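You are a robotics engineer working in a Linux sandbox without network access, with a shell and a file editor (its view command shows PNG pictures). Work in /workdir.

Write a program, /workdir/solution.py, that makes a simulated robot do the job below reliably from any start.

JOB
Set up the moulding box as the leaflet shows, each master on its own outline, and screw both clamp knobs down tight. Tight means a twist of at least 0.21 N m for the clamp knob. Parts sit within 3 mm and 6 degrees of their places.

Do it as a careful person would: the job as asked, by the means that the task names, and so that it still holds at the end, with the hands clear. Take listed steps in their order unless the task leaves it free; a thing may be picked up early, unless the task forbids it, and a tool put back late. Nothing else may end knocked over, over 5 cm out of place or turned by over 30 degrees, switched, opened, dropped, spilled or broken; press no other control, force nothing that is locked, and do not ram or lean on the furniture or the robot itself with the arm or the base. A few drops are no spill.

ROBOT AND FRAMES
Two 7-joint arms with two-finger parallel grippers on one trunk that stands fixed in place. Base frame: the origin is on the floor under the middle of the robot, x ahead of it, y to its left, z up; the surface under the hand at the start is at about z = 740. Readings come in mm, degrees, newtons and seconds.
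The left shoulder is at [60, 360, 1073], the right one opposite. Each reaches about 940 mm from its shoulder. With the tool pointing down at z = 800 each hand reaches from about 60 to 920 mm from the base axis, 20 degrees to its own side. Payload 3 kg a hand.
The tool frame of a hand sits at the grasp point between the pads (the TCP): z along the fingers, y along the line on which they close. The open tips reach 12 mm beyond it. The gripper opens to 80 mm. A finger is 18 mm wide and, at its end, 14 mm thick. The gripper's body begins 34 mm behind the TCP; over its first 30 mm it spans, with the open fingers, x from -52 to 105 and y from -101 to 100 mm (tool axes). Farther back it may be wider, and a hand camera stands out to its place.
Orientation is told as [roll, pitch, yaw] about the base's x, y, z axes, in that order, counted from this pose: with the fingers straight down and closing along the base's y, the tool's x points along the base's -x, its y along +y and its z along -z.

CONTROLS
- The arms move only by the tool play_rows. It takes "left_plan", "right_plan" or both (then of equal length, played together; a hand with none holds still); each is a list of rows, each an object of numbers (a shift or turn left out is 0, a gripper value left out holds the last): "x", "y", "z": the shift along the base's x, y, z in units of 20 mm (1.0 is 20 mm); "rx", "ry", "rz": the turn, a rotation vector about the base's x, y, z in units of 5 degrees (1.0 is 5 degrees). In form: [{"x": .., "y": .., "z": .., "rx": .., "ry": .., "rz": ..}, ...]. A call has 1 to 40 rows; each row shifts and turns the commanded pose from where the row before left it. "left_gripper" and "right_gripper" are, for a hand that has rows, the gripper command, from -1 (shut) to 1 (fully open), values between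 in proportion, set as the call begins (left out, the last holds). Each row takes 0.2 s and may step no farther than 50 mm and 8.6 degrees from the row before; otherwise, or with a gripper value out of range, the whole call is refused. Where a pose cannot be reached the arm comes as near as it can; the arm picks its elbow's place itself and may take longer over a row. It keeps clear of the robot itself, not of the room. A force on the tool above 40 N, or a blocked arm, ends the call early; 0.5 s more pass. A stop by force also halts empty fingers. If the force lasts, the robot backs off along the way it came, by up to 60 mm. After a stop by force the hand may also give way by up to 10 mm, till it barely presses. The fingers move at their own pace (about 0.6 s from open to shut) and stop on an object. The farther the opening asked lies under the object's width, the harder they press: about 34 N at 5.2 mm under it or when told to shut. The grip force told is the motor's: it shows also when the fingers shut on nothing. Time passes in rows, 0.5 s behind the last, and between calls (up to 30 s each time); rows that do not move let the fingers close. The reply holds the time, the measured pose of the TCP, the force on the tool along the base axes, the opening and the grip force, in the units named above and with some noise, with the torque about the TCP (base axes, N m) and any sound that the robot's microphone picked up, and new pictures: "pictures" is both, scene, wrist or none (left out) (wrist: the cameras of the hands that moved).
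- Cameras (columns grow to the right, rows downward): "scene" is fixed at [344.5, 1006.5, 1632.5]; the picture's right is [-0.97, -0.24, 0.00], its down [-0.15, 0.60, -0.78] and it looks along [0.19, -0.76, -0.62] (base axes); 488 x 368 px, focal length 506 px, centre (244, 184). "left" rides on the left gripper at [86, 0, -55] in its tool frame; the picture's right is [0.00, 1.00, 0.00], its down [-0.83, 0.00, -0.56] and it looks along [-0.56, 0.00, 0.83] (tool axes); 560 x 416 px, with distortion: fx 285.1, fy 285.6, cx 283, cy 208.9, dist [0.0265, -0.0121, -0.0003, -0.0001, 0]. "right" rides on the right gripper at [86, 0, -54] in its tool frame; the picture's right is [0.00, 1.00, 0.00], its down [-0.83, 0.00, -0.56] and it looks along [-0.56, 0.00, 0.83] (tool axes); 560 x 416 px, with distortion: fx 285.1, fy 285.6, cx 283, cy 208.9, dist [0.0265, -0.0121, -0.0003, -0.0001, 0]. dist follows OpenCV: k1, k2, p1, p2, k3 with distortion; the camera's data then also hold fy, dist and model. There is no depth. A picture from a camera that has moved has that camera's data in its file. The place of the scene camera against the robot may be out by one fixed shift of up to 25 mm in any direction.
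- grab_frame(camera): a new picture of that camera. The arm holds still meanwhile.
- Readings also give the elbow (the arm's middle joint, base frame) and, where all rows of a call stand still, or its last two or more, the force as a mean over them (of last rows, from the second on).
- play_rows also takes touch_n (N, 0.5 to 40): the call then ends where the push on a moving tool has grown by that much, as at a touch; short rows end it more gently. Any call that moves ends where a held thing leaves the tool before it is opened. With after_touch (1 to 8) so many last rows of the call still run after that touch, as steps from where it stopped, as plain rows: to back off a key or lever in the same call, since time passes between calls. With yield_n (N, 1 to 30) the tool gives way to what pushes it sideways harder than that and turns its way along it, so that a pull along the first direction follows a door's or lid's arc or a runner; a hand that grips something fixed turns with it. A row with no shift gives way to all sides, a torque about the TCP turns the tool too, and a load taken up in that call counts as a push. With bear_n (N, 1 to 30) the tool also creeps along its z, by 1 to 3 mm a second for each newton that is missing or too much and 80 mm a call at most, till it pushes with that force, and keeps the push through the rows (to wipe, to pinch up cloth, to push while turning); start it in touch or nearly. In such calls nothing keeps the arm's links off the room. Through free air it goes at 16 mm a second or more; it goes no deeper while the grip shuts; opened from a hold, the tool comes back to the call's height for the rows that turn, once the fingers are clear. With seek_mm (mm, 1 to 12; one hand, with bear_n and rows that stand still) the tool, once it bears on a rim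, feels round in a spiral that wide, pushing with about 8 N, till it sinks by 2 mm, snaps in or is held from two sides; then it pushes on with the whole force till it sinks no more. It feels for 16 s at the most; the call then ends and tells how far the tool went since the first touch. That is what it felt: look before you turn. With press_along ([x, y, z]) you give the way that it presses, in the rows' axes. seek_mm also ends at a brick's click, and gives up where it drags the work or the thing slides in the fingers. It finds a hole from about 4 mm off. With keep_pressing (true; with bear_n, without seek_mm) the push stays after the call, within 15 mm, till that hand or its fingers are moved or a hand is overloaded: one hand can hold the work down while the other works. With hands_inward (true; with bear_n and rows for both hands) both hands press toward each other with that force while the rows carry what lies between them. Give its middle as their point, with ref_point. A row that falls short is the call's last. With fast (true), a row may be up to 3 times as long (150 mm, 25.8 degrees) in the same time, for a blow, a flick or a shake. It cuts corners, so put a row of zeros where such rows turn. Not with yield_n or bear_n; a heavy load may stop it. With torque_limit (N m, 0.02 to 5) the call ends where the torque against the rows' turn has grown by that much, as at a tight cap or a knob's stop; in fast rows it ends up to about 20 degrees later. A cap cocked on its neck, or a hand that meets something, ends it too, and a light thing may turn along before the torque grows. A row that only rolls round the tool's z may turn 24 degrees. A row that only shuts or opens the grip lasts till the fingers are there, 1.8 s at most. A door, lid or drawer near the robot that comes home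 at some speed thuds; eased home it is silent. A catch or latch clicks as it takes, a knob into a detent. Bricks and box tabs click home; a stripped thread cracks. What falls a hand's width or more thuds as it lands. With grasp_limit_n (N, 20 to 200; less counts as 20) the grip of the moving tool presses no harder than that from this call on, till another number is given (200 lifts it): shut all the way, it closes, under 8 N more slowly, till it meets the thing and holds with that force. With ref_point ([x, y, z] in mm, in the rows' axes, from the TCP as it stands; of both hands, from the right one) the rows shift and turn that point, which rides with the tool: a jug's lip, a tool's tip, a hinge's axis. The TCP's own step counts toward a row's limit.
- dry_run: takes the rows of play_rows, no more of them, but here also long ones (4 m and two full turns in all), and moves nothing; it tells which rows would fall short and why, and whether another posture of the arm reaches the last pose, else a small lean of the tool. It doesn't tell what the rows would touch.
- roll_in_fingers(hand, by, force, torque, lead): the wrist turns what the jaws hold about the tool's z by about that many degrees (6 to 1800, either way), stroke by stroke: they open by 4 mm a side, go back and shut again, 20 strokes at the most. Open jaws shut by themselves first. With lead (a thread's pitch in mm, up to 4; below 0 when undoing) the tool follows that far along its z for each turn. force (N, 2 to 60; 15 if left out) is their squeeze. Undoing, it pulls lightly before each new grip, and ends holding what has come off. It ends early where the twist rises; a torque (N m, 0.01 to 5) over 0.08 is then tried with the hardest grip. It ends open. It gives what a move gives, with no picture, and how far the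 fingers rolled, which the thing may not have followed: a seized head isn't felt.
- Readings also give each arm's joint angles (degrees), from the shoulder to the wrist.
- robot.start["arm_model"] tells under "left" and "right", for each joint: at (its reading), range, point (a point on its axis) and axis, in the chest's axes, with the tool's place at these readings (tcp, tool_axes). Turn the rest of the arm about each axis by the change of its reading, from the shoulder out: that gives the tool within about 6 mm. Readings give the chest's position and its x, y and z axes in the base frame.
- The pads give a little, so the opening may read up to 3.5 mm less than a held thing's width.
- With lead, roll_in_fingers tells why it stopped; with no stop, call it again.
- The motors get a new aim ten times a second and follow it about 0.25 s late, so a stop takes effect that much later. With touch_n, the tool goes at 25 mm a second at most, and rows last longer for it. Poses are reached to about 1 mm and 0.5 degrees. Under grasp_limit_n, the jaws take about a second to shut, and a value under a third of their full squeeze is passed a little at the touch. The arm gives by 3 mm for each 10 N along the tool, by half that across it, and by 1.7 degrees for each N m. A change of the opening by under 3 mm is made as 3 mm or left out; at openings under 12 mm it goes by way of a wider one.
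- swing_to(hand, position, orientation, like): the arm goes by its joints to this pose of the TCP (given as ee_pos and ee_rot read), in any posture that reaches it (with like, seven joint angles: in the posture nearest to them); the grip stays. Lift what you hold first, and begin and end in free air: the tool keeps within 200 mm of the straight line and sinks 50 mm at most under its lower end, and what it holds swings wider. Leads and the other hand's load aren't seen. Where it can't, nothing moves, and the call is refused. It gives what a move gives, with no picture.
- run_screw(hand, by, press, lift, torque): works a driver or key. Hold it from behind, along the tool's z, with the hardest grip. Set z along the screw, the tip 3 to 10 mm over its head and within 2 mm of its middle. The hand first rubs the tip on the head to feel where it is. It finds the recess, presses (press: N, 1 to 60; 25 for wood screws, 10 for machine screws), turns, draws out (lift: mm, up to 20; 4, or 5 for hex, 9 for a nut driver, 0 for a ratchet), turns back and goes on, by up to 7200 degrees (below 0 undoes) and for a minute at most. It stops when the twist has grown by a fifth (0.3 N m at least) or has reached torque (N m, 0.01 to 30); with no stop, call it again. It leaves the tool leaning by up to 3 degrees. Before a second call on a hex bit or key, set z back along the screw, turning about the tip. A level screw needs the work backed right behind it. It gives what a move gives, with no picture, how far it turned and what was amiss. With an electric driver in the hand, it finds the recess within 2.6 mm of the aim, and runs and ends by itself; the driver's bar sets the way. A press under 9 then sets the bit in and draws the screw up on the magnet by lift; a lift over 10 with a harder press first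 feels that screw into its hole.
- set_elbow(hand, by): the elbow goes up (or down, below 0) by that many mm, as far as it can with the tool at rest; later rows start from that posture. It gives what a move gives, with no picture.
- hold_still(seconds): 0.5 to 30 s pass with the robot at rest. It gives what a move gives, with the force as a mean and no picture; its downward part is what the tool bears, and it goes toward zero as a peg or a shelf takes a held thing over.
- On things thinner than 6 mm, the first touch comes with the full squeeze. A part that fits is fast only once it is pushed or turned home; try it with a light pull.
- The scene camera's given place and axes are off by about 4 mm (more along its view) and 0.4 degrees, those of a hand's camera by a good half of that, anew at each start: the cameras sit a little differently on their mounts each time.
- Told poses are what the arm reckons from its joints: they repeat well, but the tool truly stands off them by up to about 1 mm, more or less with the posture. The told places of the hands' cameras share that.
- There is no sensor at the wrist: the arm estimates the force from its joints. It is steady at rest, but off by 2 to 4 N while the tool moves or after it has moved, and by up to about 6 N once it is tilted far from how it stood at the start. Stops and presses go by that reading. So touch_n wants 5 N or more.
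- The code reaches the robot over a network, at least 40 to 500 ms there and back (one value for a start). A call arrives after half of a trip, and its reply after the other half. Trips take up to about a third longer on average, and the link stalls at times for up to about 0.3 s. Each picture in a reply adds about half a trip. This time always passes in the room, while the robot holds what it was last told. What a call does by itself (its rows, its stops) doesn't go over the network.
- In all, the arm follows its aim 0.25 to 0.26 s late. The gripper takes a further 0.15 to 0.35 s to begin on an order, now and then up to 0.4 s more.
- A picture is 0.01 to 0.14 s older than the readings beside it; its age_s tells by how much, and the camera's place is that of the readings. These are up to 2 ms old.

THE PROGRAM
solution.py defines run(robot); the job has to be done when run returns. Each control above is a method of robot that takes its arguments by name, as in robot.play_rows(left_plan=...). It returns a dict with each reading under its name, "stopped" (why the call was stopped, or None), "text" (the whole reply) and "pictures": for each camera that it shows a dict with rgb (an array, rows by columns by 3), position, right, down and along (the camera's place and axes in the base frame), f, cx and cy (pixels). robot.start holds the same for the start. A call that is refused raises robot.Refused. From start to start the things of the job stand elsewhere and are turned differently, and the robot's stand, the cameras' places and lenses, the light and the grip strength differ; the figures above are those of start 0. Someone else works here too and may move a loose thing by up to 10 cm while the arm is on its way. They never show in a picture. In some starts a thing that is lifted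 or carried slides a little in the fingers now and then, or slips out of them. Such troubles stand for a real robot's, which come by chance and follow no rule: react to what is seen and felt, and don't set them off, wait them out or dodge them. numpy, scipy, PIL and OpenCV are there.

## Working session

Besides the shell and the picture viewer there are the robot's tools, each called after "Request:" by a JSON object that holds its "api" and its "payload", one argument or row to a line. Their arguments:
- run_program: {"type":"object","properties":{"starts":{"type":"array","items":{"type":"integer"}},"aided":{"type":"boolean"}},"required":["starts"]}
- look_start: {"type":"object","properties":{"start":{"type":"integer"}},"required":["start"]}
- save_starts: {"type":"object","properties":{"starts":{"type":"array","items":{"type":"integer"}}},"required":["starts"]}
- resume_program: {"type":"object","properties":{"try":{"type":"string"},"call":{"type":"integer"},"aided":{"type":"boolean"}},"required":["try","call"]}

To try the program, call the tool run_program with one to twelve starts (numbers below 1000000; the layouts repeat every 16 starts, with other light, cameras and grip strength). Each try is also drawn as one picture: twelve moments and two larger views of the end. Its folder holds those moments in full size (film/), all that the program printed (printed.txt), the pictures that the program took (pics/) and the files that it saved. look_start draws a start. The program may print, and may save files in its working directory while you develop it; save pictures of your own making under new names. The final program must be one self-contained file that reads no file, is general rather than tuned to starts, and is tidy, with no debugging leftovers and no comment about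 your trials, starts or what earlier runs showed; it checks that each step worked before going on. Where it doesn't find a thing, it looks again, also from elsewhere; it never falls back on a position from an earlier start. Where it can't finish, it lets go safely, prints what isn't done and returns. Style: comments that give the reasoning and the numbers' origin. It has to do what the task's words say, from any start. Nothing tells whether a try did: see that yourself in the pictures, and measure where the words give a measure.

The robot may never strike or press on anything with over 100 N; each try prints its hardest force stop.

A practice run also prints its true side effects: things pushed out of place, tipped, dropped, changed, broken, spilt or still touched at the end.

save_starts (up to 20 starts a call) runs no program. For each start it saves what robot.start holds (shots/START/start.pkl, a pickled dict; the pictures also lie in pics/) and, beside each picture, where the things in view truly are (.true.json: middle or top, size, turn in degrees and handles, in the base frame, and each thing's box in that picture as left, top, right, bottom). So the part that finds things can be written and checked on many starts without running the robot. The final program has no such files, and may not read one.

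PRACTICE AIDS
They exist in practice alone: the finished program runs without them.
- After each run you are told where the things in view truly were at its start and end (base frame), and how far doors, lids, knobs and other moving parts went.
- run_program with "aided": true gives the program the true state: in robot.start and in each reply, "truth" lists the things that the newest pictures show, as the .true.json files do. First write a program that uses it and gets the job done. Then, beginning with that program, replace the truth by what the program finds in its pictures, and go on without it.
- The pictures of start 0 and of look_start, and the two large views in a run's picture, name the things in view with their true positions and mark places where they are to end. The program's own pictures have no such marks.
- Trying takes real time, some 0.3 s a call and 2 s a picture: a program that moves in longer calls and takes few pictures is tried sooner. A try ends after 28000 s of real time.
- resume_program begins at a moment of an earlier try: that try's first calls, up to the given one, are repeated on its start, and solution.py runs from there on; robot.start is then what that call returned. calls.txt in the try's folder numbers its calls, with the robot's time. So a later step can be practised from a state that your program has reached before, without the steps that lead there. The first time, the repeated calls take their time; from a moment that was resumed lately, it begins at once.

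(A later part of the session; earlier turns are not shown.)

```bash
cd /workdir && cat src/f_scene.py
```

```text
# ---------------------------------------------------------------- what is where

FOUND = 0.4  # right poses score 0.55 and more, wrong ones under 0.35
STILL_THERE = 0.55  # right poses are sharp by 0.7 and more, bare wood by under 0.45
STILL_ON_BOARD = 0.46  # on the dark board edges are fainter: 0.5 and more against under 0.4
PUSH = 110  # the task warns that someone may move a loose thing by 100 mm


class Seat(Thing):
    """A part's place in the board's frame. entry: from how high over it the part is guided."""

    def __init__(self, shape, pose, entry):
        super().__init__(shape, pose)
        self.entry, self.filled, self.checked = entry, False, False
        self.tight, self.turned = shape is not KNOB, 0.0


def leaflet_steps():
    """The seats, step by step in the leaflet's order."""
    ends = (np.eye(4), turn(z=180))
    return (
        [Seat(shape, shift(x, 0, BOARD_TOP), 5) for shape, x in zip(MASTERS, KEY_X.values())],
        [Seat(LONG_WALL, end @ shift(0, LONG_GROOVE_Y, GROOVE_FLOOR), 6) for end in ends],
        [Seat(END_WALL, end @ shift(END_GROOVE_X, 0, GROOVE_FLOOR) @ turn(z=90), WALL_HEIGHT)
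         for end in ends],
        [Seat(STRAP, end @ shift(STUD_X - STRAP_HOLE_X, 0, HEEL_TOP), STUD_TOP - HEEL_TOP)
         for end in ends],
        [Seat(KNOB, end @ shift(STUD_X, 0, KNOB_LOOSE), STUD_TOP - KNOB_LOOSE) for end in ends])


class Scene:
    """What is known of the table, and the ways of looking at it."""

    def __init__(self, robot):
        self.link = Link(robot)
        self.arms = [Arm(self.link, hand) for hand in ("left", "right")]
        self.steps = leaflet_steps()
        self.seats = list(itertools.chain(*self.steps))
        self.board = self.leaflet = None  # their poses
        self.table = None  # its outline
        self.surveyed = False
        self.board_seen = True  # whether the last picture of the board had it where it was
        self.loose = []  # the parts that lie about, where they were last seen
        self.lost = []  # things that are no longer there, where they were last known to be
        # Each new look over the table is taken from a little elsewhere.
        self.outlooks = itertools.cycle([(0, 0), (-40, 30), (25, -30)])

    def on_board(self, but=None):
        things = [Thing(POSTS, np.eye(4))] + [seat for seat in self.seats if seat.filled]
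        return [thing.carried(self.board) for thing in things if thing is not but]

    def kit(self, but=None):
        """The board and the parts that are known. Only these can hide one another."""
        things = [thing for thing in self.loose if thing is not but]
        if self.board is not None:
            things += [Thing(BOARD, self.board), *self.on_board(but)]
        return things

    def things(self, but=None):
        return self.kit(but) + ([] if self.leaflet is None else [Thing(LEAFLET, self.leaflet)])

    def clashes(self, thing):
        """Whether a good part of a thing would lie within a known one, which cannot be."""
        core = moved(thing.pose, 0.6 * thing.shape.skin + 0.4 * thing.shape.middle)
        for other in self.things():
            points, (low, high) = moved(invert(other.pose), core), other.shape.bounds.T
            if other.shape is not POSTS and ((low < points) & (points < high)).all(1).mean() > 0.2:
                return True
        return False

    def missing(self):
        """The shapes of the parts whose whereabouts are not known."""
        shapes = [seat.shape for seat in self.seats if not seat.filled]
        for thing in self.loose + [arm.load for arm in self.arms if arm.load]:
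            shapes.remove(thing.shape)
        return shapes

    def travel(self, arm, goal):
        """Take a hand to a pose by a free way, with the other hand out of the way."""
        other = self.arms[arm is self.arms[0]]
        if goal is not arm.home and max(apart(other.pose, other.home)) > 10:
            self.travel(other, other.home)
        for _ in range(2):
            arm.raise_elbow()
            if arm.move(*Room(self.things()).route(arm, goal), step=30 if arm.load else 42):
                return
            if self.link.readings["stopped"]:
                break
        arm.shunned.append(goal)
        raise Trouble(f"the {arm.hand} hand did not get where it was sent")

    def overview(self):
        """Two pictures from each hand that cover the table, from over the leaflet's 265 mm."""
        views, (ahead, yaw) = [], next(self.outlooks)
        for arm in self.arms:
            arm.grip(80)
            for x in (660, 430):
                goal = tool_pose((x + ahead, 70 + 310 * arm.side, TABLE + 280), yaw)
                if self.leaflet is None:
                    arm.move(goal)
                else:
                    self.travel(arm, goal)
                views.append(arm.view(self.things()))
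        return views

    def views_round(self, spot, height, arm=None):
        """Pictures of a spot from three sides, from as near to this height as the hand gets."""
        arm = arm or min(self.arms, key=lambda arm: length(arm.shoulder - spot))
        room, bearing, views = Room(self.things()), arm.bearing(spot), []
        if not arm.load:
            arm.grip(80)
        for yaw in (bearing - 75, bearing, bearing + 75):
            # So far behind the spot, the camera has it in the middle of the picture.
            over = spot + moved(turn(z=yaw), (45 - 0.48 * height, 0, height))
            goals = (tool_pose(over + moved(turn(z=bearing), (-back, 0, up)), yaw)
                     for back in range(0, 300, 25) for up in (0, 35, 70))
            for goal in goals:
                if (arm.reaches(goal) and arm.posture(goal).slack > 15
                        and room.clearance(arm, goal, arm.opening, arm.load) > 20):
                    self.travel(arm, goal)
                    views.append(arm.view(self.things()))
                    break
        if not views:
            raise Trouble("there is no place to look from")
        return views

    def fit_board(self, views, pose, spreads, reaches):
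        """Fit the board together with the parts seen to be on it, which hide much of it."""
        filled = [seat for seat in self.seats if seat.filled]
        riders = [seat for seat in filled if seat.checked and seat.shape is not KNOB]
        among = [Thing(POSTS, pose), *self.loose]
        among += [seat.carried(pose) for seat in filled if seat not in riders]
        among += [arm.load.carried(view.tool) for arm in self.arms if arm.load for view in views]
        return fit(views, Thing(BOARD, pose), among, spreads, reaches=reaches, riders=riders)

    def find_board(self, views):
        clears = [view.clear_of([]) for view in views]
        poses = footprint_peaks(views, clears, BOARD, self.table, 4, 3)
        if self.board is not None:  # pushed aside, it still lies the same way round
            poses = [pose @ turn(z=180 * (apart(pose, self.board)[1] > 90))
                     for pose in [upright(self.board), *poses]]
        found = best_of(self.fit_board(views, pose, ON_A_FLAT, (10, 6, 4, 3, 2)) for pose in poses)
        print("  find board", found.pose[:3, 3].round(1), round(heading(found.pose), 1), np.round(found[1:], 2))  # DEBUG
        if found.score < FOUND / 2:  # low, as the cameras may not be calibrated yet
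            raise Trouble("the board is not to be seen")
        self.board = found.pose

    def calibrate(self, arm, far_views):
        """Find the camera's true place on the hand, from the board seen from several sides.

        Only from near do the outlines tell for sure which way round the board lies.
        """
        views = self.views_round(self.board[:3, 3], 175, arm) + far_views
        model, among, results = [Thing(BOARD, np.eye(4))], self.on_board(), []
        for board in (self.board, self.board @ turn(z=180)):
            def arrange(unknowns, view):
                return (shift(*unknowns[:2]) @ board @ turn(z=unknowns[2]),
                        view.camera @ nudge(unknowns[3:]))

            # The task puts the mount's error at 2 to 3 mm and 0.25 degrees.
            unknowns = align(views, model, among, arrange,
                             (9, 9, 9, 3, 3, 4, 0.3, 0.3, 0.3), (8, 5, 3, 2, 2))
            pose, fix = arrange(unknowns, views[0])[0], nudge(unknowns[3:])
            fixed = [view.seen_from(view.camera @ fix) for view in views]
            results.append((judge(fixed, model, pose, among), fix, fixed))
            print("  calibrate", arm.hand, unknowns.round(2), np.round(results[-1][0][1:], 2))  # DEBUG
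        found, arm.fix, views = max(results, key=lambda result: result[0].score)
        if found.score < FOUND:
            raise Trouble("the board is not to be seen from near")
        self.board = found.pose
        return views

    def look_round(self):
        """Find the table, the board, the leaflet and the parts that stand upright."""
        self.board = self.leaflet = None
        for arm in self.arms:
            arm.fix = np.eye(4)
        views = self.overview()
        self.table = find_table(views)
        self.find_board(views)
        self.leaflet = find_leaflet(views, Thing(BOARD, self.board))
        views = self.calibrate(self.arms[1], views[2:]) + self.calibrate(self.arms[0], views[:2])
        # What is found first no longer confuses the search for what stands behind it.
        # Then sharp edges alone will do too: a white wall may take on the table's colour.
        for score, sharp in ((0.75, 1), (FOUND, 0.85)):
            fits = [(shape, found) for shape in dict.fromkeys(self.missing())
                    for found in self.upright_fits(views, shape, self.table, 6)]
            for shape, found in sorted(fits, key=lambda entry: -entry[1].score):
                thing = Thing(shape, found.pose)
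                if ((found.score > score or found.sharp > sharp) and shape in self.missing()
                        and not self.clashes(thing)):
                    self.loose.append(thing)
                    print("  found", score, shape.name, thing.middle.round(1), round(heading(thing.pose), 1), np.round(found[1:], 2))  # DEBUG
        self.surveyed = True
        if self.missing():  # the hands cannot keep clear of what is not known
            self.find_missing()

    def clears_for(self, views, shape, height):
        """Masks for a search: without the like-coloured things, and what may hide the part."""
        things = self.things()
        alike = [thing for thing in things if thing.shape.colour in (shape.colour, "paper")]
        return [view.clear_of(alike) * view.clear_of(things, height) for view in views]

    def upright_fits(self, views, shape, region, count):
        """Fits at the likeliest places for a part that stands upright on the table."""
        clears, among = self.clears_for(views, shape, TABLE + shape.middle[2]), self.kit()
        guesses = [Thing(shape, pose) for pose in footprint_peaks(
            views, clears, shape, region, 2, count, lambda pose: not self.clashes(Thing(shape, pose)))]
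        return [fit_upright(best_views(views, guess, among), guess, among) for guess in guesses]

    def round_about(self, thing, reach):
        """The part of the table within so far of a thing."""
        x, y, reach = *thing.middle[:2], reach + thing.shape.radius
        return np.clip(rectangle(x - reach, x + reach, y - reach, y + reach),
                       self.table.min(0) - 20, self.table.max(0) + 20)

    def find_again(self, views, thing):
        """Where a close picture has a part that was known to be here."""
        standing = stands(thing)
        spreads = ON_A_FLAT if standing else (6, 6, 0.5, 1, 1, 6)
        found = best_of((fit(views, thing, self.kit(), spreads, reaches=reaches)
                         for reaches in ((4, 3, 2, 2), (10, 6, 4, 3, 2, 2))), "sharp")
        if standing and found.sharp < 0.9:  # a wall that was pushed lengthwise still fits fairly
            other = best_of(self.upright_fits(views, thing.shape, self.round_about(thing, PUSH), 2))
            if other.sharp > found.sharp + 0.06 and other.score > 0.6:
                return other
        return found

    def tumbled_fits(self, views, shape, spot):
        """Fits for a part that lies at this spot in whichever way, and flat on the table."""
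        among = self.kit()
        views = best_views(views, Thing(shape, shift(*spot - shape.middle)), among)
        found = any_pose(views, self.clears_for(views, shape, spot[2]), shape, spot, among)
        return [found, fit(views, Thing(shape, at_rest(shape, found.pose)), among)]

    def support(self, thing):
        """How far a part hangs over the table or the nearest thing that could bear it."""
        if from_edge(self.table, thing.middle) < -20:
            return np.inf
        return min(abs(thing.corners[:, 2].min() - TABLE), Room(self.things()).gap_to(thing))

    def search(self, views, shape, region):
        """Look closely at the likeliest spots in these pictures. Tells whether the part was there."""
        spots = []
        for height in (TABLE, TABLE + BOARD_TOP + 1, TABLE + HEEL_TOP + 1):
            for spot in colour_spots(views, self.clears_for(views, shape, height), shape, region, 2):
                if all(length(spot - other) > shape.radius for other in spots):
                    spots.append(spot)
        fits = self.upright_fits(views, shape, region, 8)
        for spot in spots:
            fits += self.tumbled_fits(views, shape, spot)
        guesses = []
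        for found in sorted(fits, key=lambda found: -found.score - found.sharp):
            guess = Thing(shape, found.pose)
            new = all(length(guess.middle - other.middle) > shape.radius / 2 for other in guesses)
            if new and found.score > FOUND / 3 and self.support(guess) < 15:
                guesses.append(guess)
                print("  guess", shape.name, guess.middle.round(), "tilt", round(tilt(guess.pose)), np.round(found[1:], 2))  # DEBUG
        return any(self.examine(guess, self.views_round(guess.middle, 80 + shape.radius))
                   for guess in guesses[:3])

    def examine(self, guess, views):
        """Find in close pictures how a part lies that is about there, and note it."""
        shape, among, room = guess.shape, self.kit(), Room(self.things())

        def worth(found):
            """Where it touches nothing else, a part can only lie flat on the table."""
            thing = Thing(shape, found.pose)
            flat = np.allclose(thing.pose, at_rest(shape, thing.pose), atol=0.05)
            likely = (0 if self.clashes(thing) else 1 if flat
                      else 0.92 if room.gap_to(thing) < 4 else 0.5)
            return found.score * right_side_up(views, thing) * likely

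        fits = self.upright_fits(views, shape, self.round_about(guess, shape.radius), 1)
        fits += self.tumbled_fits(views, shape, guess.middle)
        fits += [fit(views, guess, among, ANY_WAY),
                 fit(views, Thing(shape, at_rest(shape, guess.pose)), among)]
        fits += [fit(views, seat.carried(self.board), among, ANY_WAY) for seat in self.seats
                 if seat.shape is shape and not seat.filled
                 and length(seat.carried(self.board).middle - guess.middle) < shape.radius]
        for one in sorted(fits, key=worth)[-3:]:  # DEBUG
            print("    ", moved(one.pose, shape.middle).round(1), "tilt", round(tilt(one.pose)), np.round(one[1:], 2), round(worth(one), 2))  # DEBUG
        found = max(fits, key=worth)
        thing = Thing(shape, found.pose)
        if shape is STRAP and tilt(thing.pose) > 90:  # its two faces are alike
            thing.pose = thing.pose @ about(shape.middle, turn(x=180))
        print("  examined", shape.name, thing.middle.round(1), "tilt", round(tilt(thing.pose)), round(heading(thing.pose)), np.round(found[1:], 2), "support %.1f" % self.support(thing))  # DEBUG
        if (found.score < FOUND / 2 or found.sharp < STILL_THERE or self.support(thing) > 5
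                or self.clashes(thing)):
            return False
        for seat in self.seats:
            if seat.shape is shape and not seat.filled and self.is_home(seat, thing.pose):
                seat.filled = seat.checked = True
                return True
        self.loose.append(thing)
        return True

    def is_home(self, seat, pose):
        """Whether a part at this pose is in its seat, by the task's 3 mm and 6 degrees."""
        want = seat.carried(self.board)
        off = Thing(seat.shape, pose).middle - want.middle
        if seat.shape is KNOB:  # it may be turned any way, and be anywhere on the thread
            return length(off[:2]) < 3 and abs(off[2]) < 9 and tilt(pose) < 6
        if seat.shape in WALLS and abs(pose[2, 0]) * np.ptp(seat.shape.bounds[0]) > 2.5:
            return False  # one end is on the rim of its groove, which is 5 mm deep
        return length(off) < 3 and min(
            apart(pose, want.pose @ twin)[1] for twin in seat.shape.twins) < 6

    def find_lost(self):
        """Search for a lost part, first round where it was last."""
        thing = self.lost.pop()
        if thing.shape in self.missing():
            views = self.views_round(np.r_[thing.middle[:2], TABLE], 230)
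            if not self.search(views, thing.shape, self.round_about(thing, PUSH)):
                self.find_missing()

    def find_missing(self):
        """Search all over the table for each part that is missing."""
        views = self.overview() + self.views_round(self.board[:3, 3], 230)
        for shape in self.missing():
            self.search(views, shape, self.table)
```

```bash
cd /workdir && cat src/d_arm.py && cat dev/v.py && cat dev/tail.py
```

```text
# ---------------------------------------------------------------- the arms

DOWN = np.diag([-1.0, 1.0, -1.0, 1.0])  # the tool's axes at roll, pitch and yaw 0
Posture = namedtuple("Posture", "wrist slack swivel bend twist")


def split_turn(pose):
    """A tool's orientation as a yaw, and a lean (rotation vector) that comes before it."""
    _, _, z, w = Rotation.from_matrix((pose @ DOWN)[:3, :3]).as_quat()
    yaw = np.degrees(2 * np.arctan2(z, w))
    return yaw, turn_between(DOWN, turn(z=-yaw) @ pose)


def tool_pose(position, yaw, lean=(0, 0, 0)):
    return shift(*position) @ turn(z=yaw) @ spin(lean) @ DOWN


def camera_pose(picture):
    left, _, right = np.linalg.svd(np.c_[picture["right"], picture["down"], picture["along"]])
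    pose = shift(*picture["position"])
    pose[:3, :3] = left @ right
    return pose


class Load(Thing):
    """A part in the tool frame. taken: how it lay there when the fingers shut."""

    def __init__(self, shape, pose):
        super().__init__(shape, pose)
        self.taken = pose


class Link:
    """The robot, with its newest readings."""

    def __init__(self, robot):
        self.robot, self.readings = robot, dict(robot.start)

    def call(self, control, **arguments):
        try:
            reply = getattr(self.robot, control)(**arguments)
        except self.robot.Refused as refusal:
            raise Trouble(f"{control} was refused: {refusal}") from refusal
        self.readings.update(reply)
        return reply


class Arm:
    """One arm with its gripper and its camera."""

    # From robot.start["arm_model"]: the lengths from shoulder to elbow to wrist,
    # the kink of the forearm's axis, and the wrist's place against the TCP.
    UPPER, LOWER, KINK = 326.6, 392.8, np.radians(12.1)
    WRIST_BACK, WRIST_OUT = 207.0, 88.0

    def __init__(self, link, hand):
        self.link, self.hand = link, hand
        self.side = 1 if hand == "left" else -1
        start = link.robot.start
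        self.shoulder = np.add(start["arm_model"][hand]["point"][0], start["chest position"])
        self.mount = invert(self.pose) @ camera_pose(start["pictures"][hand])
        self.fix = np.eye(4)  # the camera's true place against its told one
        self.load = None  # what the fingers hold
        self.shunned = []  # poses at which something went wrong
        # Out to its own side, clear of the work and of the other arm.
        self.home = tool_pose((380, 600 * self.side, TABLE + 290), 0)

    def reading(self, name):
        return self.link.readings[f"{self.hand}_{name}"]

    @property
    def pose(self):
        return shift(*self.reading("ee_pos")) @ turn(*self.reading("ee_rot")) @ DOWN

    @property
    def opening(self):
        return self.reading("width")

    def view(self, things):
        """A new picture of these known things, and of what else is there."""
        picture = self.link.call("grab_frame", camera=self.hand)["pictures"][self.hand]
        told = camera_pose(picture)
        tool = told @ invert(self.mount)
        load = [self.load.carried(tool)] if self.load else []
        return View(picture, told @ self.fix, tool, self.opening, things + load)

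    def posture(self, pose):
        """The arm at this pose with its elbow up.

        slack: how much farther it could stretch. bend: the angle between
        forearm and tool. swivel and twist: the angles of the joints before and
        after that, from the middle of their ranges of +-164 degrees. The wrist
        lies in the plane of forearm and tool, which depends on the wrist in
        turn: a few rounds settle that.
        """
        axis = pose[:3, 2]
        hub = pose[:3, 3] - self.WRIST_BACK * axis
        forearm, outward = unit(hub - self.shoulder), np.zeros(3)
        for _ in range(4):
            outward = unit(0.2 * outward + forearm - axis * (forearm @ axis))
            wrist = hub - self.WRIST_OUT * outward
            way = wrist - self.shoulder
            span = length(way)
            cosine = (span ** 2 + self.LOWER ** 2 - self.UPPER ** 2) / (2 * span * self.LOWER)
            rise = np.arcsin(way[2] / span) - np.arccos(min(cosine, 1)) - self.KINK
            forearm = unit(way * (1, 1, 0)) * np.cos(rise) + (0, 0, np.sin(rise))
        bend = np.degrees(np.arctan2(forearm @ outward, forearm @ axis))
        roll = np.degrees(np.arctan2(-outward @ pose[:3, 1], -outward @ pose[:3, 0]))
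        swivel = np.degrees(np.arccos(unit(np.cross(forearm, axis)) @ unit(np.cross(UP, forearm))))
        return Posture(wrist, self.UPPER + self.LOWER - span, swivel, bend,
                       wrap(roll + 45 * self.side))

    def reaches(self, pose):
        """Within the arm's length and its joints' ranges, and with the wrist off the trunk."""
        wrist, slack, swivel, bend, twist = self.posture(pose)
        return 1 < slack < 470 and swivel < 110 and bend > 12 and abs(twist) < 152 and wrist[0] > 230

    def bearing(self, point):
        """The direction from the shoulder to a point."""
        return np.degrees(np.arctan2(point[1] - self.shoulder[1], point[0] - self.shoulder[0]))

    def yaw(self, pose):
        """The tool's yaw, counted so that a change of it never passes the joint's stop."""
        rough = self.posture(pose).twist + self.bearing(pose[:3, 3]) - 45 * self.side
        return rough + wrap(split_turn(pose)[0] - rough)

    def line(self, start, goal, step):
        """Poses along the straight way, at most a step and 8 degrees apart."""
        ends = [np.r_[pose[:3, 3], self.yaw(pose), split_turn(pose)[1]] for pose in (start, goal)]
        change = ends[1] - ends[0]
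        count = max(1, length(change[:3]) / step, (abs(change[3]) + length(change[4:])) / 8)
        return [tool_pose(at[:3], at[3], at[4:])
                for at in np.linspace(*ends, int(np.ceil(count)) + 1)[1:]]

    def play(self, rows, **options):
        reply = self.link.call("play_rows", **{f"{self.hand}_plan": rows}, **options)
        if self.load and ("left the tool" in (reply["stopped"] or "") or self.opening < 4):
            raise Dropped(self)
        return reply

    def move(self, *corners, step=40, **options):
        """Go straight from corner to corner. Tells whether the last one was come to.

        The rows start from the measured pose, so the small lag that the arm
        rests with drops out of a move that goes on in the same direction.
        """
        poses = [self.pose]
        for corner in corners:
            if len(poses) > 1:  # the arm lags: a row at rest keeps it from cutting the corner
                poses.append(poses[-1])
            poses += self.line(poses[-1], corner, step)
        rows = [dict(zip(("x", "y", "z", "rx", "ry", "rz"), map(float, np.r_[
            (b[:3, 3] - a[:3, 3]) / 20, turn_between(a, b) / 5])))
            for a, b in zip(poses, poses[1:])]
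        stopped = any(self.play(rows[first:first + 40], **options)["stopped"]
                      for first in range(0, len(rows), 40))
        return not stopped and max(apart(self.pose, poses[-1])) < 5

    def rise(self, height, step=12):
        return self.move(shift(z=height) @ self.pose, step=step)

    def feel(self, goal):
        """Go slowly toward a pose till something is touched. Tells how far short it stopped."""
        self.move(goal, step=2, touch_n=8)  # 8 N: twice the error of the force in motion
        return length(self.pose[:3, 3] - goal[:3, 3])

    def rub(self, way):
        """Press the load down with 10 N while it goes this way, or else round in a spiral."""
        if length(way):
            rows = [dict(zip("xyz", map(float, way / 8 / 20)))] * 8 + [{}] * 4
            self.play(rows, bear_n=10, press_along=[0, 0, -1])
        else:
            self.play([{}] * 5, bear_n=10, press_along=[0, 0, -1], seek_mm=4)

    def grip(self, opening):
        """Open the fingers to so many mm; 0 shuts them with full force."""
        self.play([{}], **{f"{self.hand}_gripper": float(np.clip(opening / 40 - 1, -1, 1))})

    def raise_elbow(self):
        """The elbow drifts sideways as the arm works; posture() needs it at the top."""
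        joints = self.reading("joint angles")
        if abs(joints[2]) > 15 and abs(joints[1]) > 15:
            self.link.call("set_elbow", hand=self.hand, by=300)


class Dropped(Trouble):
    """What a hand held has slipped out of it."""

    def __init__(self, arm):
        super().__init__(f"the {arm.load.shape.name} slipped out of the fingers")
        self.thing, arm.load = arm.load.carried(arm.pose), None
import sys,pickle,json,time; sys.path.insert(0,'/workdir'); sys.path.insert(0,'/workdir/dev')
from solution import *
from sheet import sheet
def told(p):
    u,_,v=np.linalg.svd(np.array([p['right'],p['down'],p['along']]).T); T=np.eye(4); T[:3,:3]=u@v; T[:3,3]=p['position']; return T
DOWN_=np.diag([-1.,1,-1,1])
def mkview(p,ee=None,w=80,fix=np.eye(4)):
    if ee is None: ee=p['ee']
    T=np.eye(4); T[:3,3]=ee[0]; T[:3,:3]=ee[1]
    return View(p,told(p)@fix,T,w,[])
def startviews(s):
    d=pickle.load(open(f'/workdir/shots/{s}/start.pkl','rb'))
    return [mkview(d['pictures'][h],(d[h+'_ee_pos'],(turn(*d[h+'_ee_rot'])@DOWN_)[:3,:3])) for h in('left','right')]
def truth(s):
    T={}
    for c in ['scene','left','right']:
        for t in json.load(open(f'/workdir/shots/{s}/pics/000_{c}.true.json'))['things']: T[(t['name'],tuple(t['centre']))]=t
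    return list(T.values())
BY={s.name:s for s in (*MASTERS,LONG_WALL,END_WALL,STRAP,KNOB)}; BY['moulding board']=BOARD
def true_pose(t):
    s=BY[t['name']]; return shift(*t['centre'][:2],t['foot_top_z'][0])@turn(z=t['yaw'])@shift(*-s.middle[:2])
def draw(view,items,scale=1,crop=None,clear=None):
    im=cv2.resize(view.image.astype(np.uint8)[:,:,::-1],None,fx=scale,fy=scale,interpolation=cv2.INTER_CUBIC)
    if clear is not None: im[cv2.resize(clear,None,fx=scale,fy=scale)<.5]//=2
    for shape,pose in items:
        pts=contour(view,shape,pose)[0]
        pts=np.vstack([pts]+[m[0] for m in shape.marks])
        for u in (view.pixels(moved(pose,pts))+.5)*scale:
            if 0<=u[0]<im.shape[1] and 0<=u[1]<im.shape[0]: im[int(u[1]),int(u[0])]=(0,255,0)
    if crop is not None:
        c=((view.pixels(crop[0])+.5)*scale).astype(int); w=int(crop[1]*scale); im=cv2.copyMakeBorder(im,w,w,w,w,0); c=np.clip(c,0,[im.shape[1]-2*w,im.shape[0]-2*w]); im=im[c[1]:c[1]+2*w,c[0]:c[0]+2*w]
    return im
def show(T): return '[%.1f %.1f %.1f] rpy [%.1f %.1f %.1f]'%(*T[:3,3],*Rotation.from_matrix(T[:3,:3]).as_euler('xyz',degrees=True))
import glob
def load(run):
    r,_,st=str(run).partition('_')
    d=glob.glob(f'/workdir/runs/{int(r):03d}_start{st or "*"}')[0]
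    L=pickle.load(open(d+'/log.pkl','rb'))
    for e in L:
        e['pic']['rgb']=cv2.imdecode(e['pic']['rgb'],1)
    return L
def lview(e,fix=None):
    cam=e['camera'] if fix is None else e['camera']@invert(e['fix'])@fix
    return View(e['pic'],cam,e['tool'],e['opening'])
def ltruth(L):
    T={}
    for e in L:
        tr=e['truth']
        if tr is None: continue
        for t in tr: T[(t['name'],tuple(t['centre']))]=t
    return list(T.values())
class FakeRobot:
    def __init__(s,n): s.start=pickle.load(open(f'/workdir/shots/{n}/start.pkl','rb'))
    class Refused(Exception): pass
def ljob(e,n):
    j=Job(FakeRobot(n)); j.board=e['board']; j.leaflet=e['leaflet']
    j.loose=[Thing(BY[a],p) for a,p in e['loose']]
    for a,p in e['placed']:
        st=min((st for st in j.seats if st.shape is BY[a]),key=lambda st:length(st.pose[:3,3]-p[:3,3])); st.filled=True; st.pose=p
    return j
def lthings(e,load_=True):
    th=[Thing(BY[a],p) for a,p in e['loose']]
    if e['board'] is not None: th+=[Thing(BOARD,e['board']),Thing(POSTS,e['board'])]+[Thing(BY[a],e['board']@p) for a,p in e['placed']]
    if load_ and e['load']: th+=[Thing(BY[e['load'][0]],e['tool']@e['load'][1])]
    return th
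def lview(e,fix=None):
    cam=e['camera'] if fix is None else e['camera']@invert(e['fix'])@fix
    return View(e['pic'],cam,e['tool'],e['opening'],lthings(e)+([Thing(LEAFLET,e['leaflet'])] if e['leaflet'] is not None else []))
def run(robot):
    import pickle, time, traceback
    np.set_printoptions(suppress=True, linewidth=200, legacy="1.25")
    log = []
    import sys as _sys
    _out = _sys.stdout; _sys.stdout = open("log.txt", "w", buffering=1)
    plain = Arm.view
    def view(self, things):
        v = plain(self, things)
        picture = self.link.readings["pictures"][self.hand]
        import sys
        entry = dict(picture); entry["rgb"] = cv2.imencode(".png", picture["rgb"])[1]
        log.append(dict(pic=entry, hand=self.hand, camera=v.camera, tool=v.tool, opening=self.opening, fix=self.fix, by=sys._getframe(1).f_code.co_name,
                        load=self.load and (self.load.shape.name, self.load.pose.copy()), board=job.board, leaflet=job.leaflet, t=self.link.readings["t"],
                        placed=[(t.shape.name, t.pose) for t in job.seats if t.filled], loose=[(t.shape.name, t.pose) for t in job.loose], truth=self.link.readings.get("truth")))
        print("      [pic %d #%d t=%.0f]" % (len(log) - 1, count[0], self.link.readings["t"]))
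        return v
    Arm.view = view
    calls = open("replies.txt", "w")
    plain_call = Link.call
    count = [0]
    def call(self, control, **arguments):
        count[0] += 1
        brief = {k: (len(v) if k.endswith("_plan") else v) for k, v in arguments.items()}
        calls.write(f"#{count[0]} {control} {brief}\n"); calls.flush()
        reply = plain_call(self, control, **arguments)
        if control != "grab_frame":
            h = arguments.get("hand") or ("left" if "left_plan" in arguments else "right")
            o = "right" if h == "left" else "left"
            calls.write("    " + " | ".join(l for l in reply["text"].splitlines() if not l.startswith((o + "_", "chest", "truth")) and "elbow" not in l)[:900] + "\n"); calls.flush()
        return reply
    Link.call = call
    job = Job(robot)
    t0 = time.time()
    try:
        job.do()
    finally:
        pickle.dump(log, open("log.pkl", "wb"))
        print("real %.0f cpu %.0f" % (time.time() - t0, time.process_time()))
        _sys.stdout.close(); _sys.stdout = _out
        print("undone", len(job.undone()), "troubles", open("log.txt").read().count("Trouble"))
```

```bash
cd /workdir && cat src/c_vision.py
```

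```text
# ---------------------------------------------------------------- seeing

# sharp: the share of the outline in view at which the picture has an edge.
# score: the same, counted only as far as the colours are right too.
# shown: how many pixels of the outline are in view.
Fit = namedtuple("Fit", "pose sharp score shown")
# How far a fit may shift a pose along x, y and z and turn it about them.
ON_A_FLAT = (20, 20, 0.01, 0.01, 0.01, 20)
ANY_WAY = (8, 8, 8, 12, 12, 12)


def finger_solids(opening):
    """The two fingers in the tool frame, a little larger than they are."""
    side = traced("0,-7.5 10,-24 10,-34 27,-34 27,-24 15,-7 15,12.5 0,12.5")
    return [np.array([np.c_[np.full(len(side), x), sign * (side[:, 0] + opening / 2),
                            side[:, 1]] for x in (-10.5, 10.5)]) for sign in (-1, 1)]


def sample(image, pixels):
    pixels = pixels.astype(np.float32)
    return cv2.remap(image, pixels[..., 0], pixels[..., 1], cv2.INTER_LINEAR)


def fill_solids(mask, projected, scale=1, corner=0):
    """Draw the silhouettes of solids, given as rings of pixels, into a mask."""
    for rings in projected:
        rings = np.clip((rings - corner) * scale * 16, -1e6, 1e6).round().astype(np.int32)
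        for ring in rings:
            cv2.fillPoly(mask, [ring], 1, shift=4)
        beside = np.roll(rings, -1, 1)
        sides = np.stack([rings[:-1], beside[:-1], beside[1:], rings[1:]], 2)
        for side in sides.reshape(-1, 4, 2):
            cv2.fillConvexPoly(mask, side, 1, shift=4)
    return mask


def colour_maps(image, table):
    """For each colour of the kit: how much each pixel is like it, from 0 to 1.

    Logarithms of colour ratios do not change with the shade, and taking them
    against the table's wood removes the cast of the light and of the camera.
    """
    log = np.log(cv2.GaussianBlur(image, (0, 0), 0.6) + 4)
    red, yellow, light = log[..., 0] - log[..., 1], log[..., 1] - log[..., 2], log.mean(2)
    wood = table & (red > 0.02) & (yellow > 0.08)
    if wood.mean() > 0.005:
        red, yellow, light = (v - np.median(v[wood]) for v in (red, yellow, light))
    else:  # no table in view: take the wood as it mostly looks
        red, yellow, light = red - 0.17, yellow - 0.33, light - 4.85
    # Wood, greys and ochre all lie on the line red = 0.45 * yellow.
    scarlet = ramp(red - 0.45 * yellow, 0.1, 0.45)
    blue = ramp(-red - yellow, 0.8, 1.1)
    ochre = ramp(yellow, 0.06, 0.28) * (1 - scarlet)
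    pale = ramp(-yellow, 0.06, 0.3) * (1 - scarlet)
    grey = pale * (1 - blue)
    # Black plastic that mirrors a lamp is nearly as light as the wood.
    dark = 0.55 * ramp(-light, -0.2, 0.05) + 0.45 * ramp(-light, 0.45, 0.85)
    return {"red": scarlet, "blue": blue, "ochre": ochre, "paper": pale,
            "white": grey * ramp(light, -0.65, 0.1),
            "black": np.maximum(grey * dark, (1 - blue) * (1 - scarlet) * ramp(-light, 0.85, 1.3)),
            "slate": np.maximum(pale, np.maximum(ochre, scarlet)),
            "paint": ramp(light, -0.6, 0.7),
            "wood": ramp(red + yellow, -0.42, -0.28) * ramp(light, -1.0, -0.6)}


class View:
    """One picture of a hand's camera, freed of distortion. things: what is known to be there."""

    def __init__(self, picture, camera, tool, opening, things):
        self.camera, self.tool = camera, tool
        self.focal = np.array([picture["f"], picture.get("fy", picture["f"])])
        self.centre = np.array([picture["cx"], picture["cy"]])
        matrix = np.diag([*self.focal, 1.0])
        matrix[:2, 2] = self.centre
        self.size = picture["rgb"].shape[:2]
        maps = cv2.initUndistortRectifyMap(
            matrix, np.array(picture.get("dist", np.zeros(5)), float), None, matrix,
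            self.size[::-1], cv2.CV_32FC1)
        self.image = np.clip(cv2.remap(picture["rgb"].astype(np.float32), *maps,
                                       cv2.INTER_CUBIC, borderMode=cv2.BORDER_REPLICATE), 0, 255)
        border = np.ones(self.size, np.uint8)
        border[2:-2, 2:-2] = 0
        self.blind = cv2.remap(border, *maps, cv2.INTER_NEAREST, borderValue=1)
        self.blind |= self.mask([moved(tool, rings) for rings in finger_solids(opening)], 3)
        # The table's top reaches at least this far, and is bare where nothing is known to stand.
        rows, columns = np.indices(self.size)
        rays = np.dstack([(np.dstack([columns, rows]) - self.centre) / self.focal,
                          np.ones(self.size)]) @ camera[:3, :3].T
        x, y, _ = (camera[:3, 3] + rays * (camera[2, 3] - TABLE)
                   / np.maximum(-rays[..., 2:], 1e-3)).transpose(2, 0, 1)
        table = (x > 400) & (x < 950) & (y > -450) & (y < 600) & (self.clear_of(things) > 0)
        self.colours = colour_maps(self.image, table)

    def seen_from(self, camera):
        """The same picture, with its camera taken to be elsewhere."""
        view = copy.copy(self)
        view.camera = camera
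        return view

    def pixels(self, points, camera=None):
        seen = moved(invert(self.camera if camera is None else camera), points)
        return seen[..., :2] / np.maximum(seen[..., 2:], 5) * self.focal + self.centre

    def mask(self, solids, margin=0):
        mask = fill_solids(np.zeros(self.size, np.uint8), map(self.pixels, solids))
        return cv2.dilate(mask, np.ones((2 * margin + 1,) * 2, np.uint8))

    def clear_of(self, things, above=0.0):
        """1 where the picture shows neither the fingers nor what these things have above a height.

        The camera looks down, so only what is higher than a thing can hide it.
        """
        solids = [np.maximum(rings, (-np.inf, -np.inf, above)) for thing in things
                  for rings in thing.solids if rings[..., 2].max() > above]
        return (1 - (self.blind | self.mask(solids, 2))).astype(np.float32)


def contour(view, shape, pose):
    """The shape's edge points that lie on its silhouette, and their outward normals."""
    points, steps = shape.edges
    at = view.pixels(moved(pose, points))
    along = view.pixels(moved(pose, points + steps)) - at
    size = np.linalg.norm(along, axis=1) + 1e-9
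    normal = along[:, ::-1] * (1, -1) / size[:, None]
    within = (at > 2).all(1) & (at < np.array(view.size[::-1]) - 3).all(1)
    if not within.any():
        return points[:0], normal[:0], size[:0]
    # Drawn four times finer, the silhouette tells an outer edge from one just inside it.
    corner = at[within].min(0) - 2
    width, height = ((at[within].max(0) + 2 - corner) * 4).astype(int) + 1
    mask = fill_solids(np.zeros((height, width), np.uint8),
                       [view.pixels(moved(pose, rings)) for rings in shape.solids], 4, corner)
    probes = (at[within] - corner + 0.4 * np.array([normal[within], -normal[within]])) * 4
    ahead, behind = mask[probes[..., 1].round().astype(int), probes[..., 0].round().astype(int)]
    sign = np.zeros(len(points))
    sign[within] = behind.astype(float) - ahead
    return points[sign != 0], (normal * sign[:, None])[sign != 0], size[sign != 0]


def mark_contour(view, points, steps, pose):
    """The same for outlines that are drawn on a shape."""
    along = view.pixels(moved(pose, points + steps)) - view.pixels(moved(pose, points))
    size = np.linalg.norm(along, axis=1) + 1e-9
    return points, along[:, ::-1] * (-1, 1) / size[:, None], size


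def hidden(view, points, things):
    """Which points lie behind one of these things, each taken as boxes 1 mm larger."""
    covered = np.zeros(len(points), bool)
    for thing in things:
        inward = invert(thing.pose)
        eye = moved(inward, view.camera[:3, 3])
        rays = moved(inward, points) - eye + 1e-9
        before = 1 - 3 / np.linalg.norm(rays, axis=1)  # what a point just touches hides nothing
        for box in thing.shape.boxes:
            crossings = (box + (-1, 1) - eye[:, None]) / rays[..., None]
            enter, leave = crossings.min(2).max(1), crossings.max(2).min(1)
            covered |= (enter < leave) & (leave > 0) & (enter < before)
    return covered


# For each point of a contour: the match in the picture, the pixels that the point stands
# for, how much of an edge is there, how far the colours agree, and the colour within.
Matches = namedtuple("Matches", "points normals targets sizes steps contrasts insides")


def match_edges(view, thing, among, reach):
    """Look across each visible edge of the model for the edge in the picture.

    The sharpest step within reach pixels wins, counted the more as the
    shape's own colour lies inside of it and another colour outside.
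    """
    shape, pose = thing.shape, thing.pose
    groups = [(*contour(view, shape, pose), shape.colour)]
    groups += [(*mark_contour(view, points, steps, pose), colour)
               for points, steps, colour in shape.marks]
    offsets = np.arange(-reach - 2, reach + 2.01, 0.5)
    clear = (1 - view.blind).astype(np.float32)
    found = [Matches(np.zeros((0, 3)), np.zeros((0, 2)), *np.zeros((5, 0)))]
    for points, normals, sizes, colour in groups:
        if len(points) == 0:
            continue
        at = view.pixels(moved(pose, points))
        lines = at[:, None] + offsets[:, None] * normals[:, None]
        free, rgb = sample(clear, lines), sample(view.image, lines)
        step = np.linalg.norm(rgb[:, 6:-2] - rgb[:, 2:-6], axis=2)
        if colour:
            like = sample(view.colours[colour], lines)
            inside, contrast = like[:, :-8], np.clip(like[:, :-8] - like[:, 8:], 0, 1)
        else:
            inside, contrast = np.ones(step.shape), np.full(step.shape, 0.15)
        merit = step * (0.08 + contrast) * free[:, :-8] * free[:, 8:]
        merit *= np.exp(-0.5 * (offsets[4:-4] / reach) ** 2)
        rows, best = np.arange(len(at)), np.clip(merit.argmax(1), 1, step.shape[1] - 2)
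        # The colour only picks the edge. Its place is the peak of the plain step.
        best += np.argmax([step[rows, best + i] for i in (-1, 0, 1)], 0) - 1
        best = np.clip(best, 1, step.shape[1] - 2)
        before, peak, after = (step[rows, best + i] for i in (-1, 0, 1))
        fraction = (before - after) / (2 * np.minimum(before - 2 * peak + after, -1e-3))
        offset = offsets[4:-4][best] + 0.5 * np.clip(fraction, -1, 1)
        middle = len(offsets) // 2
        keep = free[:, middle - 4:middle + 5].min(1) > 0.99
        keep[keep] = ~hidden(view, moved(pose, points[keep]), among)
        found.append(Matches(*(values[keep] for values in (
            points, normals, (at * normals).sum(1) + offset, sizes, ramp(peak, 4, 20),
            ramp(contrast[rows, best], -0.15, 0.35), inside[rows, best]))))
    return Matches(*map(np.concatenate, zip(*found)))


def match_model(view, model, pose, among, reach):
    """The same for several things that are fixed to each other, in their common frame."""
    things = [part.carried(pose) for part in model]
    found = []
    for part, thing in zip(model, things):
        others = [other for other in things if other is not thing] + among
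        matches = match_edges(view, thing, others, reach)
        found.append(matches._replace(points=moved(part.pose, matches.points)))
    return Matches(*map(np.concatenate, zip(*found)))


def misses(view, matches, pose, camera=None):
    """How many pixels each model edge lies off its match."""
    pixels = view.pixels(moved(pose, matches.points), camera)
    return (pixels * matches.normals).sum(1) - matches.targets


def align(views, model, among, arrange, spreads, reaches):
    """Robust least squares on the edges, for unknowns with the given prior spreads.

    arrange(unknowns, view) gives the model's pose and the camera's.
    """
    spreads = np.array(spreads, float)
    unknowns = np.zeros(len(spreads))
    for reach in reaches:
        matched = []
        for view in views:
            pose, camera = arrange(unknowns, view)
            matched.append((view, match_model(view.seen_from(camera), model, pose, among, reach)))

        def errors(values):
            return np.concatenate([misses(view, matches, *arrange(values, view))
                                   for view, matches in matched])

        # Edge errors are about half a pixel, and alike over some 12 pixels of contour.
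        trust = np.concatenate([m.sizes * m.steps * m.contrasts for _, m in matched]) / 12 / 0.25
        first = errors(unknowns)
        slopes = np.array([errors(unknowns + 0.01 * one) - first
                           for one in np.eye(len(spreads))]).T / 0.01
        step = np.zeros(len(spreads))
        for scale in (1.0, 0.6, 0.4, 0.3):
            weight = trust / (1 + ((first + slopes @ step) / (scale * reach)) ** 2) ** 2
            step = -np.linalg.solve(
                slopes.T @ (slopes * weight[:, None]) + np.diag(spreads ** -2),
                slopes.T @ (weight * first) + unknowns / spreads ** 2)
        unknowns = unknowns + step
    return unknowns


def judge(views, model, pose, among):
    """How well the pictures bear out a model's pose."""
    sharp = agreed = inside = 0.0
    shown = 20.0  # a scrap of contour proves little
    for view in views:
        matches = match_model(view, model, pose, among, 3)
        hits = matches.sizes * matches.steps * ramp(np.abs(misses(view, matches, pose)), 2.2, 0.8)
        sharp += hits.sum()
        agreed += hits @ matches.contrasts
        inside += matches.sizes @ matches.insides
        shown += matches.sizes.sum()
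    agreed *= ramp(inside / shown, 0.15, 0.55)
    return Fit(pose, sharp / shown, agreed / shown, shown)


def fit(views, thing, among, spreads=ON_A_FLAT, axes=np.eye(4), reaches=(6, 4, 3, 2, 2), riders=()):
    """Refine a thing's pose. The spreads say how far it may shift and turn in the given axes.

    among: what may hide it. riders: what is fixed to it, in its own frame.
    """
    model = [Thing(thing.shape, np.eye(4)), *riders]
    pivot = axes.copy()
    pivot[:3, 3] = thing.middle
    rest = invert(pivot) @ thing.pose
    unknowns = align(views, model, among,
                     lambda six, view: (pivot @ nudge(six) @ rest, view.camera), spreads, reaches)
    return judge(views, model, pivot @ nudge(unknowns) @ rest, among)


def best_of(fits, by="score"):
    return max(fits, key=lambda found: getattr(found, by), default=Fit(None, 0.0, 0.0, 0.0))


def fit_upright(views, thing, among):
    """The fit on the table. A wall's long edges fit anywhere along it, so it is slid about."""
    found = fit(views, thing, among)
    if thing.shape in WALLS and found.sharp > 0.5:
        slid = best_of((judge(views, [Thing(thing.shape, np.eye(4))], found.pose @ shift(x), among)
                        for x in range(-45, 46, 3)), "sharp")
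        return fit(views, Thing(thing.shape, slid.pose), among)
    return found


def right_side_up(views, thing):
    """From 1 down to 0.3, as the faces in view lack the underside's mark or have it wrongly."""
    shape, pose = thing.shape, thing.pose
    agreed, weight = 0.02, 0.02
    for view in views if shape.underside else ():
        facing = unit(view.camera[:3, 3] - thing.middle) @ pose[:3, 2]
        spots = [view.pixels(moved(pose, points * (1, 1, 0) + (0, 0, shape.bounds[2, 1])
                                   if facing > 0 else points)) for points in shape.underside]
        within, around = (np.log(np.median(sample(view.image, at[None])[0], 0) + 8) for at in spots)
        marked = ramp(np.abs(within - around)[:2].max(), 0.15, 0.35)
        shown = ramp(abs(facing), 0.25, 0.6) * sample(view.clear_of([]), np.vstack(spots)[None]).min()
        agreed += shown * (1 - marked if facing > 0 else marked)
        weight += shown
    return 0.3 + 0.7 * agreed / weight


def grid_within(outline, cell):
    """The x and y of a grid over a convex outline, and 1 where it is within."""
    corner = outline.min(0)
    x, y = np.meshgrid(*map(np.arange, corner, outline.max(0), (cell, cell)))
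    within = cv2.fillConvexPoly(np.zeros(x.shape, np.float32),
                                ((outline - corner) / cell).round().astype(np.int32), 1)
    return x, y, within


def find_table(views):
    """The outline of the table as far as the arms get: the rectangle that is mostly wood."""
    x, y, _ = grid_within(rectangle(300, 1020, -700, 720), 6)
    total, weight = np.zeros((2, *x.shape), np.float32)
    for view in views:
        at = view.pixels(np.dstack([x, y, np.full(x.shape, TABLE)]))
        shown = sample(view.clear_of([]), at)
        total += shown * sample(view.colours["wood"], at)
        weight += shown
    wood = cv2.erode((total > 0.6 * np.maximum(weight, 0.5)).astype(np.uint8), np.ones((2, 2)))
    if wood.mean() < 0.15:
        raise Trouble("the table is not to be seen")
    patches = cv2.connectedComponents(wood, connectivity=4)[1]  # a gap parts it from the next table
    wood = patches == np.bincount(patches[wood > 0]).argmax()
    xs, ys = (values[counts > 0.3 * counts.max()]
              for values, counts in ((x[0], wood.sum(0)), (y[:, 0], wood.sum(1))))
    return rectangle(xs.min(), xs.max(), ys.min(), ys.max())


def footprint_peaks(views, clears, shape, region, cell, count, possible=lambda pose: True):
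    """Rough poses for a shape that stands upright on the table, at so many possible places.

    Only over its footprint has a thing its colour both when the picture is
    laid on the plane of its foot and when it is laid on that of its top. That
    map is correlated with the footprint, turned step by step.
    """
    solids = shape.solids
    bottom, top = TABLE + solids[0][..., 2].min(), TABLE + solids[0][..., 2].max()
    x, y, within = grid_within(region, cell)
    total, weight = np.zeros((2, *x.shape), np.float32)
    for view, clear in zip(views, clears):
        levels = [view.pixels(np.dstack([x, y, np.full(x.shape, z)]))
                  for z in np.linspace(0.9 * bottom + 0.1 * top, top - 1, 3)]
        shown = np.min([sample(clear, at) for at in levels], 0)
        total += shown * np.min([sample(view.colours[shape.colour], at) for at in levels], 0)
        weight += shown
    evidence = within * total / np.maximum(weight, 0.5)
    half = int((shape.radius + 10) / cell) + 1
    steps = int(shape.symmetry / min(10, 280 / shape.radius))  # the ends move by 5 mm a step
    yaws = np.linspace(0, shape.symmetry, steps, endpoint=False)
    rim = cv2.getStructuringElement(cv2.MORPH_ELLIPSE, (2 * int(6 / cell) + 1,) * 2)
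    scores = []
    for yaw in yaws:
        flat = [moved(turn(z=yaw), rings)[..., :2] / cell for rings in solids]
        foot = fill_solids(np.zeros((2 * half + 1,) * 2, np.uint8), flat, corner=-half)
        around = cv2.dilate(foot, rim) - foot
        kernel = (foot / foot.sum() - around / around.sum()).astype(np.float32)
        scores.append(cv2.filter2D(evidence, -1, kernel, borderType=cv2.BORDER_CONSTANT))
    scores = np.array(scores)
    best = scores.max(0)
    places = np.argwhere((best == maximum_filter(best, 2 * int(12 / cell) + 1)) & (best > 0.06))
    found, near = [], int(4 / cell) + 1
    for i, j in places[np.argsort(-best[tuple(places.T)])]:
        i, j = max(i - near, 0), max(j - near, 0)
        patch = scores[:, i:i + 2 * near + 1, j:j + 2 * near + 1]
        by_yaw = patch.max((1, 2))
        peaks = np.flatnonzero((by_yaw == maximum_filter(by_yaw, 3, mode="wrap"))
                               & (by_yaw > 0.7 * by_yaw.max()))
        poses = []
        for k in peaks[np.argsort(-by_yaw[peaks])[:4]]:
            at = tuple(np.add((i, j), np.unravel_index(patch[k].argmax(), patch[k].shape)))
            poses.append(shift(x[at], y[at], TABLE) @ turn(z=yaws[k]))
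        if any(map(possible, poses)):
            found.append(filter(possible, poses))
        if len(found) == count:
            break
    return list(itertools.chain(*found))


def best_views(views, thing, among, count=3):
    """The few views that show a thing largest and most from above."""
    def worth(view):
        points = thing.corners
        ray = view.camera[:3, 3] - thing.middle
        shown = sample(view.clear_of([]), view.pixels(points)[None])[0] * ~hidden(view, points, among)
        return shown.mean() ** 2 * ray[2] ** 2 / length(ray) ** 3

    worths = np.array(list(map(worth, views)))
    return [views[i] for i in np.argsort(-worths)[:count] if worths[i] >= 0.4 * worths.max()]


def colour_spots(views, clears, shape, region, count):
    """Points, best first, that have the shape's colour from whichever side they are seen."""
    cell = 4.0
    x, y, within = grid_within(region, cell)
    heights = TABLE + np.arange(5, 90, 8.0)
    grid = np.array([np.dstack([x, y, np.full(x.shape, z)]) for z in heights])
    total, weight = np.zeros((2, *grid.shape[:3]), np.float32)
    for view, clear in zip(views, clears):
        at = view.pixels(grid).reshape(-1, grid.shape[2], 2)
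        shown = sample(clear, at).reshape(total.shape)
        total += shown * sample(view.colours[shape.colour], at).reshape(total.shape)
        weight += shown
    # What one view alone shows counts less, and things rather lie low than high.
    evidence = (total / (weight + 0.5)) ** 3 * np.linspace(1, 0.6, len(heights))[:, None, None]
    blur = min(shape.radius / 2, 25) / cell
    evidence = gaussian_filter(evidence * within, (0.7, blur, blur), mode="nearest")
    best = evidence.max(0)
    places = np.argwhere((best == maximum_filter(best, int(shape.radius * 2 / cell)))
                         & (best > 0.01))
    return [grid[evidence[:, i, j].argmax(), i, j]
            for i, j in places[np.argsort(-best[tuple(places.T)])[:count]]]


def any_pose(views, clears, shape, spot, among):
    """The pose of a part that lies at this spot in whichever way.

    A random search finds poses whose silhouettes cover much of the part's
    colour and little else. The edges then decide between those and their
    half turns, which have much the same silhouettes.
    """
    rng = np.random.default_rng(0)
    hull = shape.corners - shape.middle
    gains = [cv2.resize((2 * view.colours[shape.colour] - 0.9) * clear, None, fx=0.5, fy=0.5,
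                        interpolation=cv2.INTER_AREA)
             * length(view.camera[:3, 3] - spot) ** 2 for view, clear in zip(views, clears)]

    def rate(middles, turns):
        points = hull @ turns.as_matrix().transpose(0, 2, 1)
        middles[:, 2] = np.maximum(middles[:, 2], TABLE - points[..., 2].min(1))
        scores = np.zeros(len(middles))
        for view, gain in zip(views, gains):
            at = np.clip(view.pixels(points + middles[:, None]) / 2 - 0.25, -999, 999)
            for i, outline in enumerate((at * 16).astype(np.int32)):
                mask = cv2.fillConvexPoly(np.zeros(gain.shape, np.uint8),
                                          cv2.convexHull(outline), 1, shift=4)
                scores[i] += cv2.mean(gain, mask)[0] * cv2.countNonZero(mask)
        return scores

    turns = Rotation.from_quat(rng.normal(size=(800, 4)))
    middles = spot + rng.normal(0, shape.radius / 8, (800, 3))
    climbed = []
    for first in np.argsort(-rate(middles, turns))[:12]:
        middle, rotation = middles[first], turns[first]
        for scale in np.geomspace(1, 0.06, 14):
            steps = scale * rng.normal(size=(20, 6)) * (rng.random((20, 6)) < 0.5)
            steps[0] = 0
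            tried = middle + steps[:, :3] * (5 + shape.radius / 8)
            spun = rotation * Rotation.from_rotvec(steps[:, 3:] * 15 / np.sqrt((hull ** 2).max(0)))
            scores = rate(tried, spun)
            middle, rotation = tried[scores.argmax()], spun[scores.argmax()]
        climbed.append((scores.max(), shift(*middle) @ spin(rotation.as_rotvec(degrees=True))))
    starts = []
    for _, pose in sorted(climbed, key=lambda entry: -entry[0]):
        for half_turn in (np.eye(4), turn(x=180), turn(y=180), turn(z=180)):
            start = pose @ half_turn @ shift(*-shape.middle)
            if not any(np.less(apart(start @ twin, other), (8, 12)).all()
                       for other in starts for twin in shape.twins):
                starts.append(start)
    fits = [fit(views, Thing(shape, start), among, ANY_WAY, reaches=(8, 5, 3))
            for start in starts[:20]]
    best = max(fits, key=lambda found: found.score * right_side_up(views, Thing(shape, found.pose)))
    return fit(views, Thing(shape, best.pose), among, ANY_WAY)


def find_leaflet(views, board):
    """The pose of the leaflet: paper above its lower edge and wood before it.

    It stands behind the board, which is as pale as paper and is left out.
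    """
    across = np.linspace(-200, 200, 9)
    on_sheet = moved(turn(x=63), [(x, up, 0) for x in across for up in (6, 25, 90)])
    on_wood = [(x, y, 0) for x in across for y in (-7, -18)]
    on_wood += [(side * x, y, 0) for side in (-1, 1) for x in (220, 240) for y in (-7, 0, 5)]
    x, y = np.meshgrid(np.arange(700, 1100, 5.0), np.arange(-400, 500, 10.0))
    clears = [view.clear_of([board]) for view in views]
    guesses = []
    for yaw in range(-120, -59, 3):  # it faces the robot
        feet = np.c_[x.ravel(), y.ravel(), np.full(x.size, TABLE)]
        feet = feet[moved(turn(z=-yaw), feet - board.middle)[:, 1] > 60]
        paper = []
        for points in (on_sheet, on_wood):
            total, weight = np.zeros((2, len(feet), len(points)), np.float32)
            for view, clear in zip(views, clears):
                at = view.pixels(feet[:, None] + moved(turn(z=yaw), points))
                shown = sample(clear, at)
                total += shown * sample(view.colours["paper"], at)
                weight += shown
            paper.append(((total + 0.05) / (weight + 0.1)).mean(1))
        score = paper[0] - paper[1]
        guesses.append((score.max(), shift(*feet[score.argmax()]) @ turn(z=yaw)))
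    guesses.sort(key=lambda guess: -guess[0])
    return best_of(fit(views, Thing(LEAFLET, pose), [board], reaches=(10, 6, 4, 3))
                   for _, pose in guesses[:4]).pose
```

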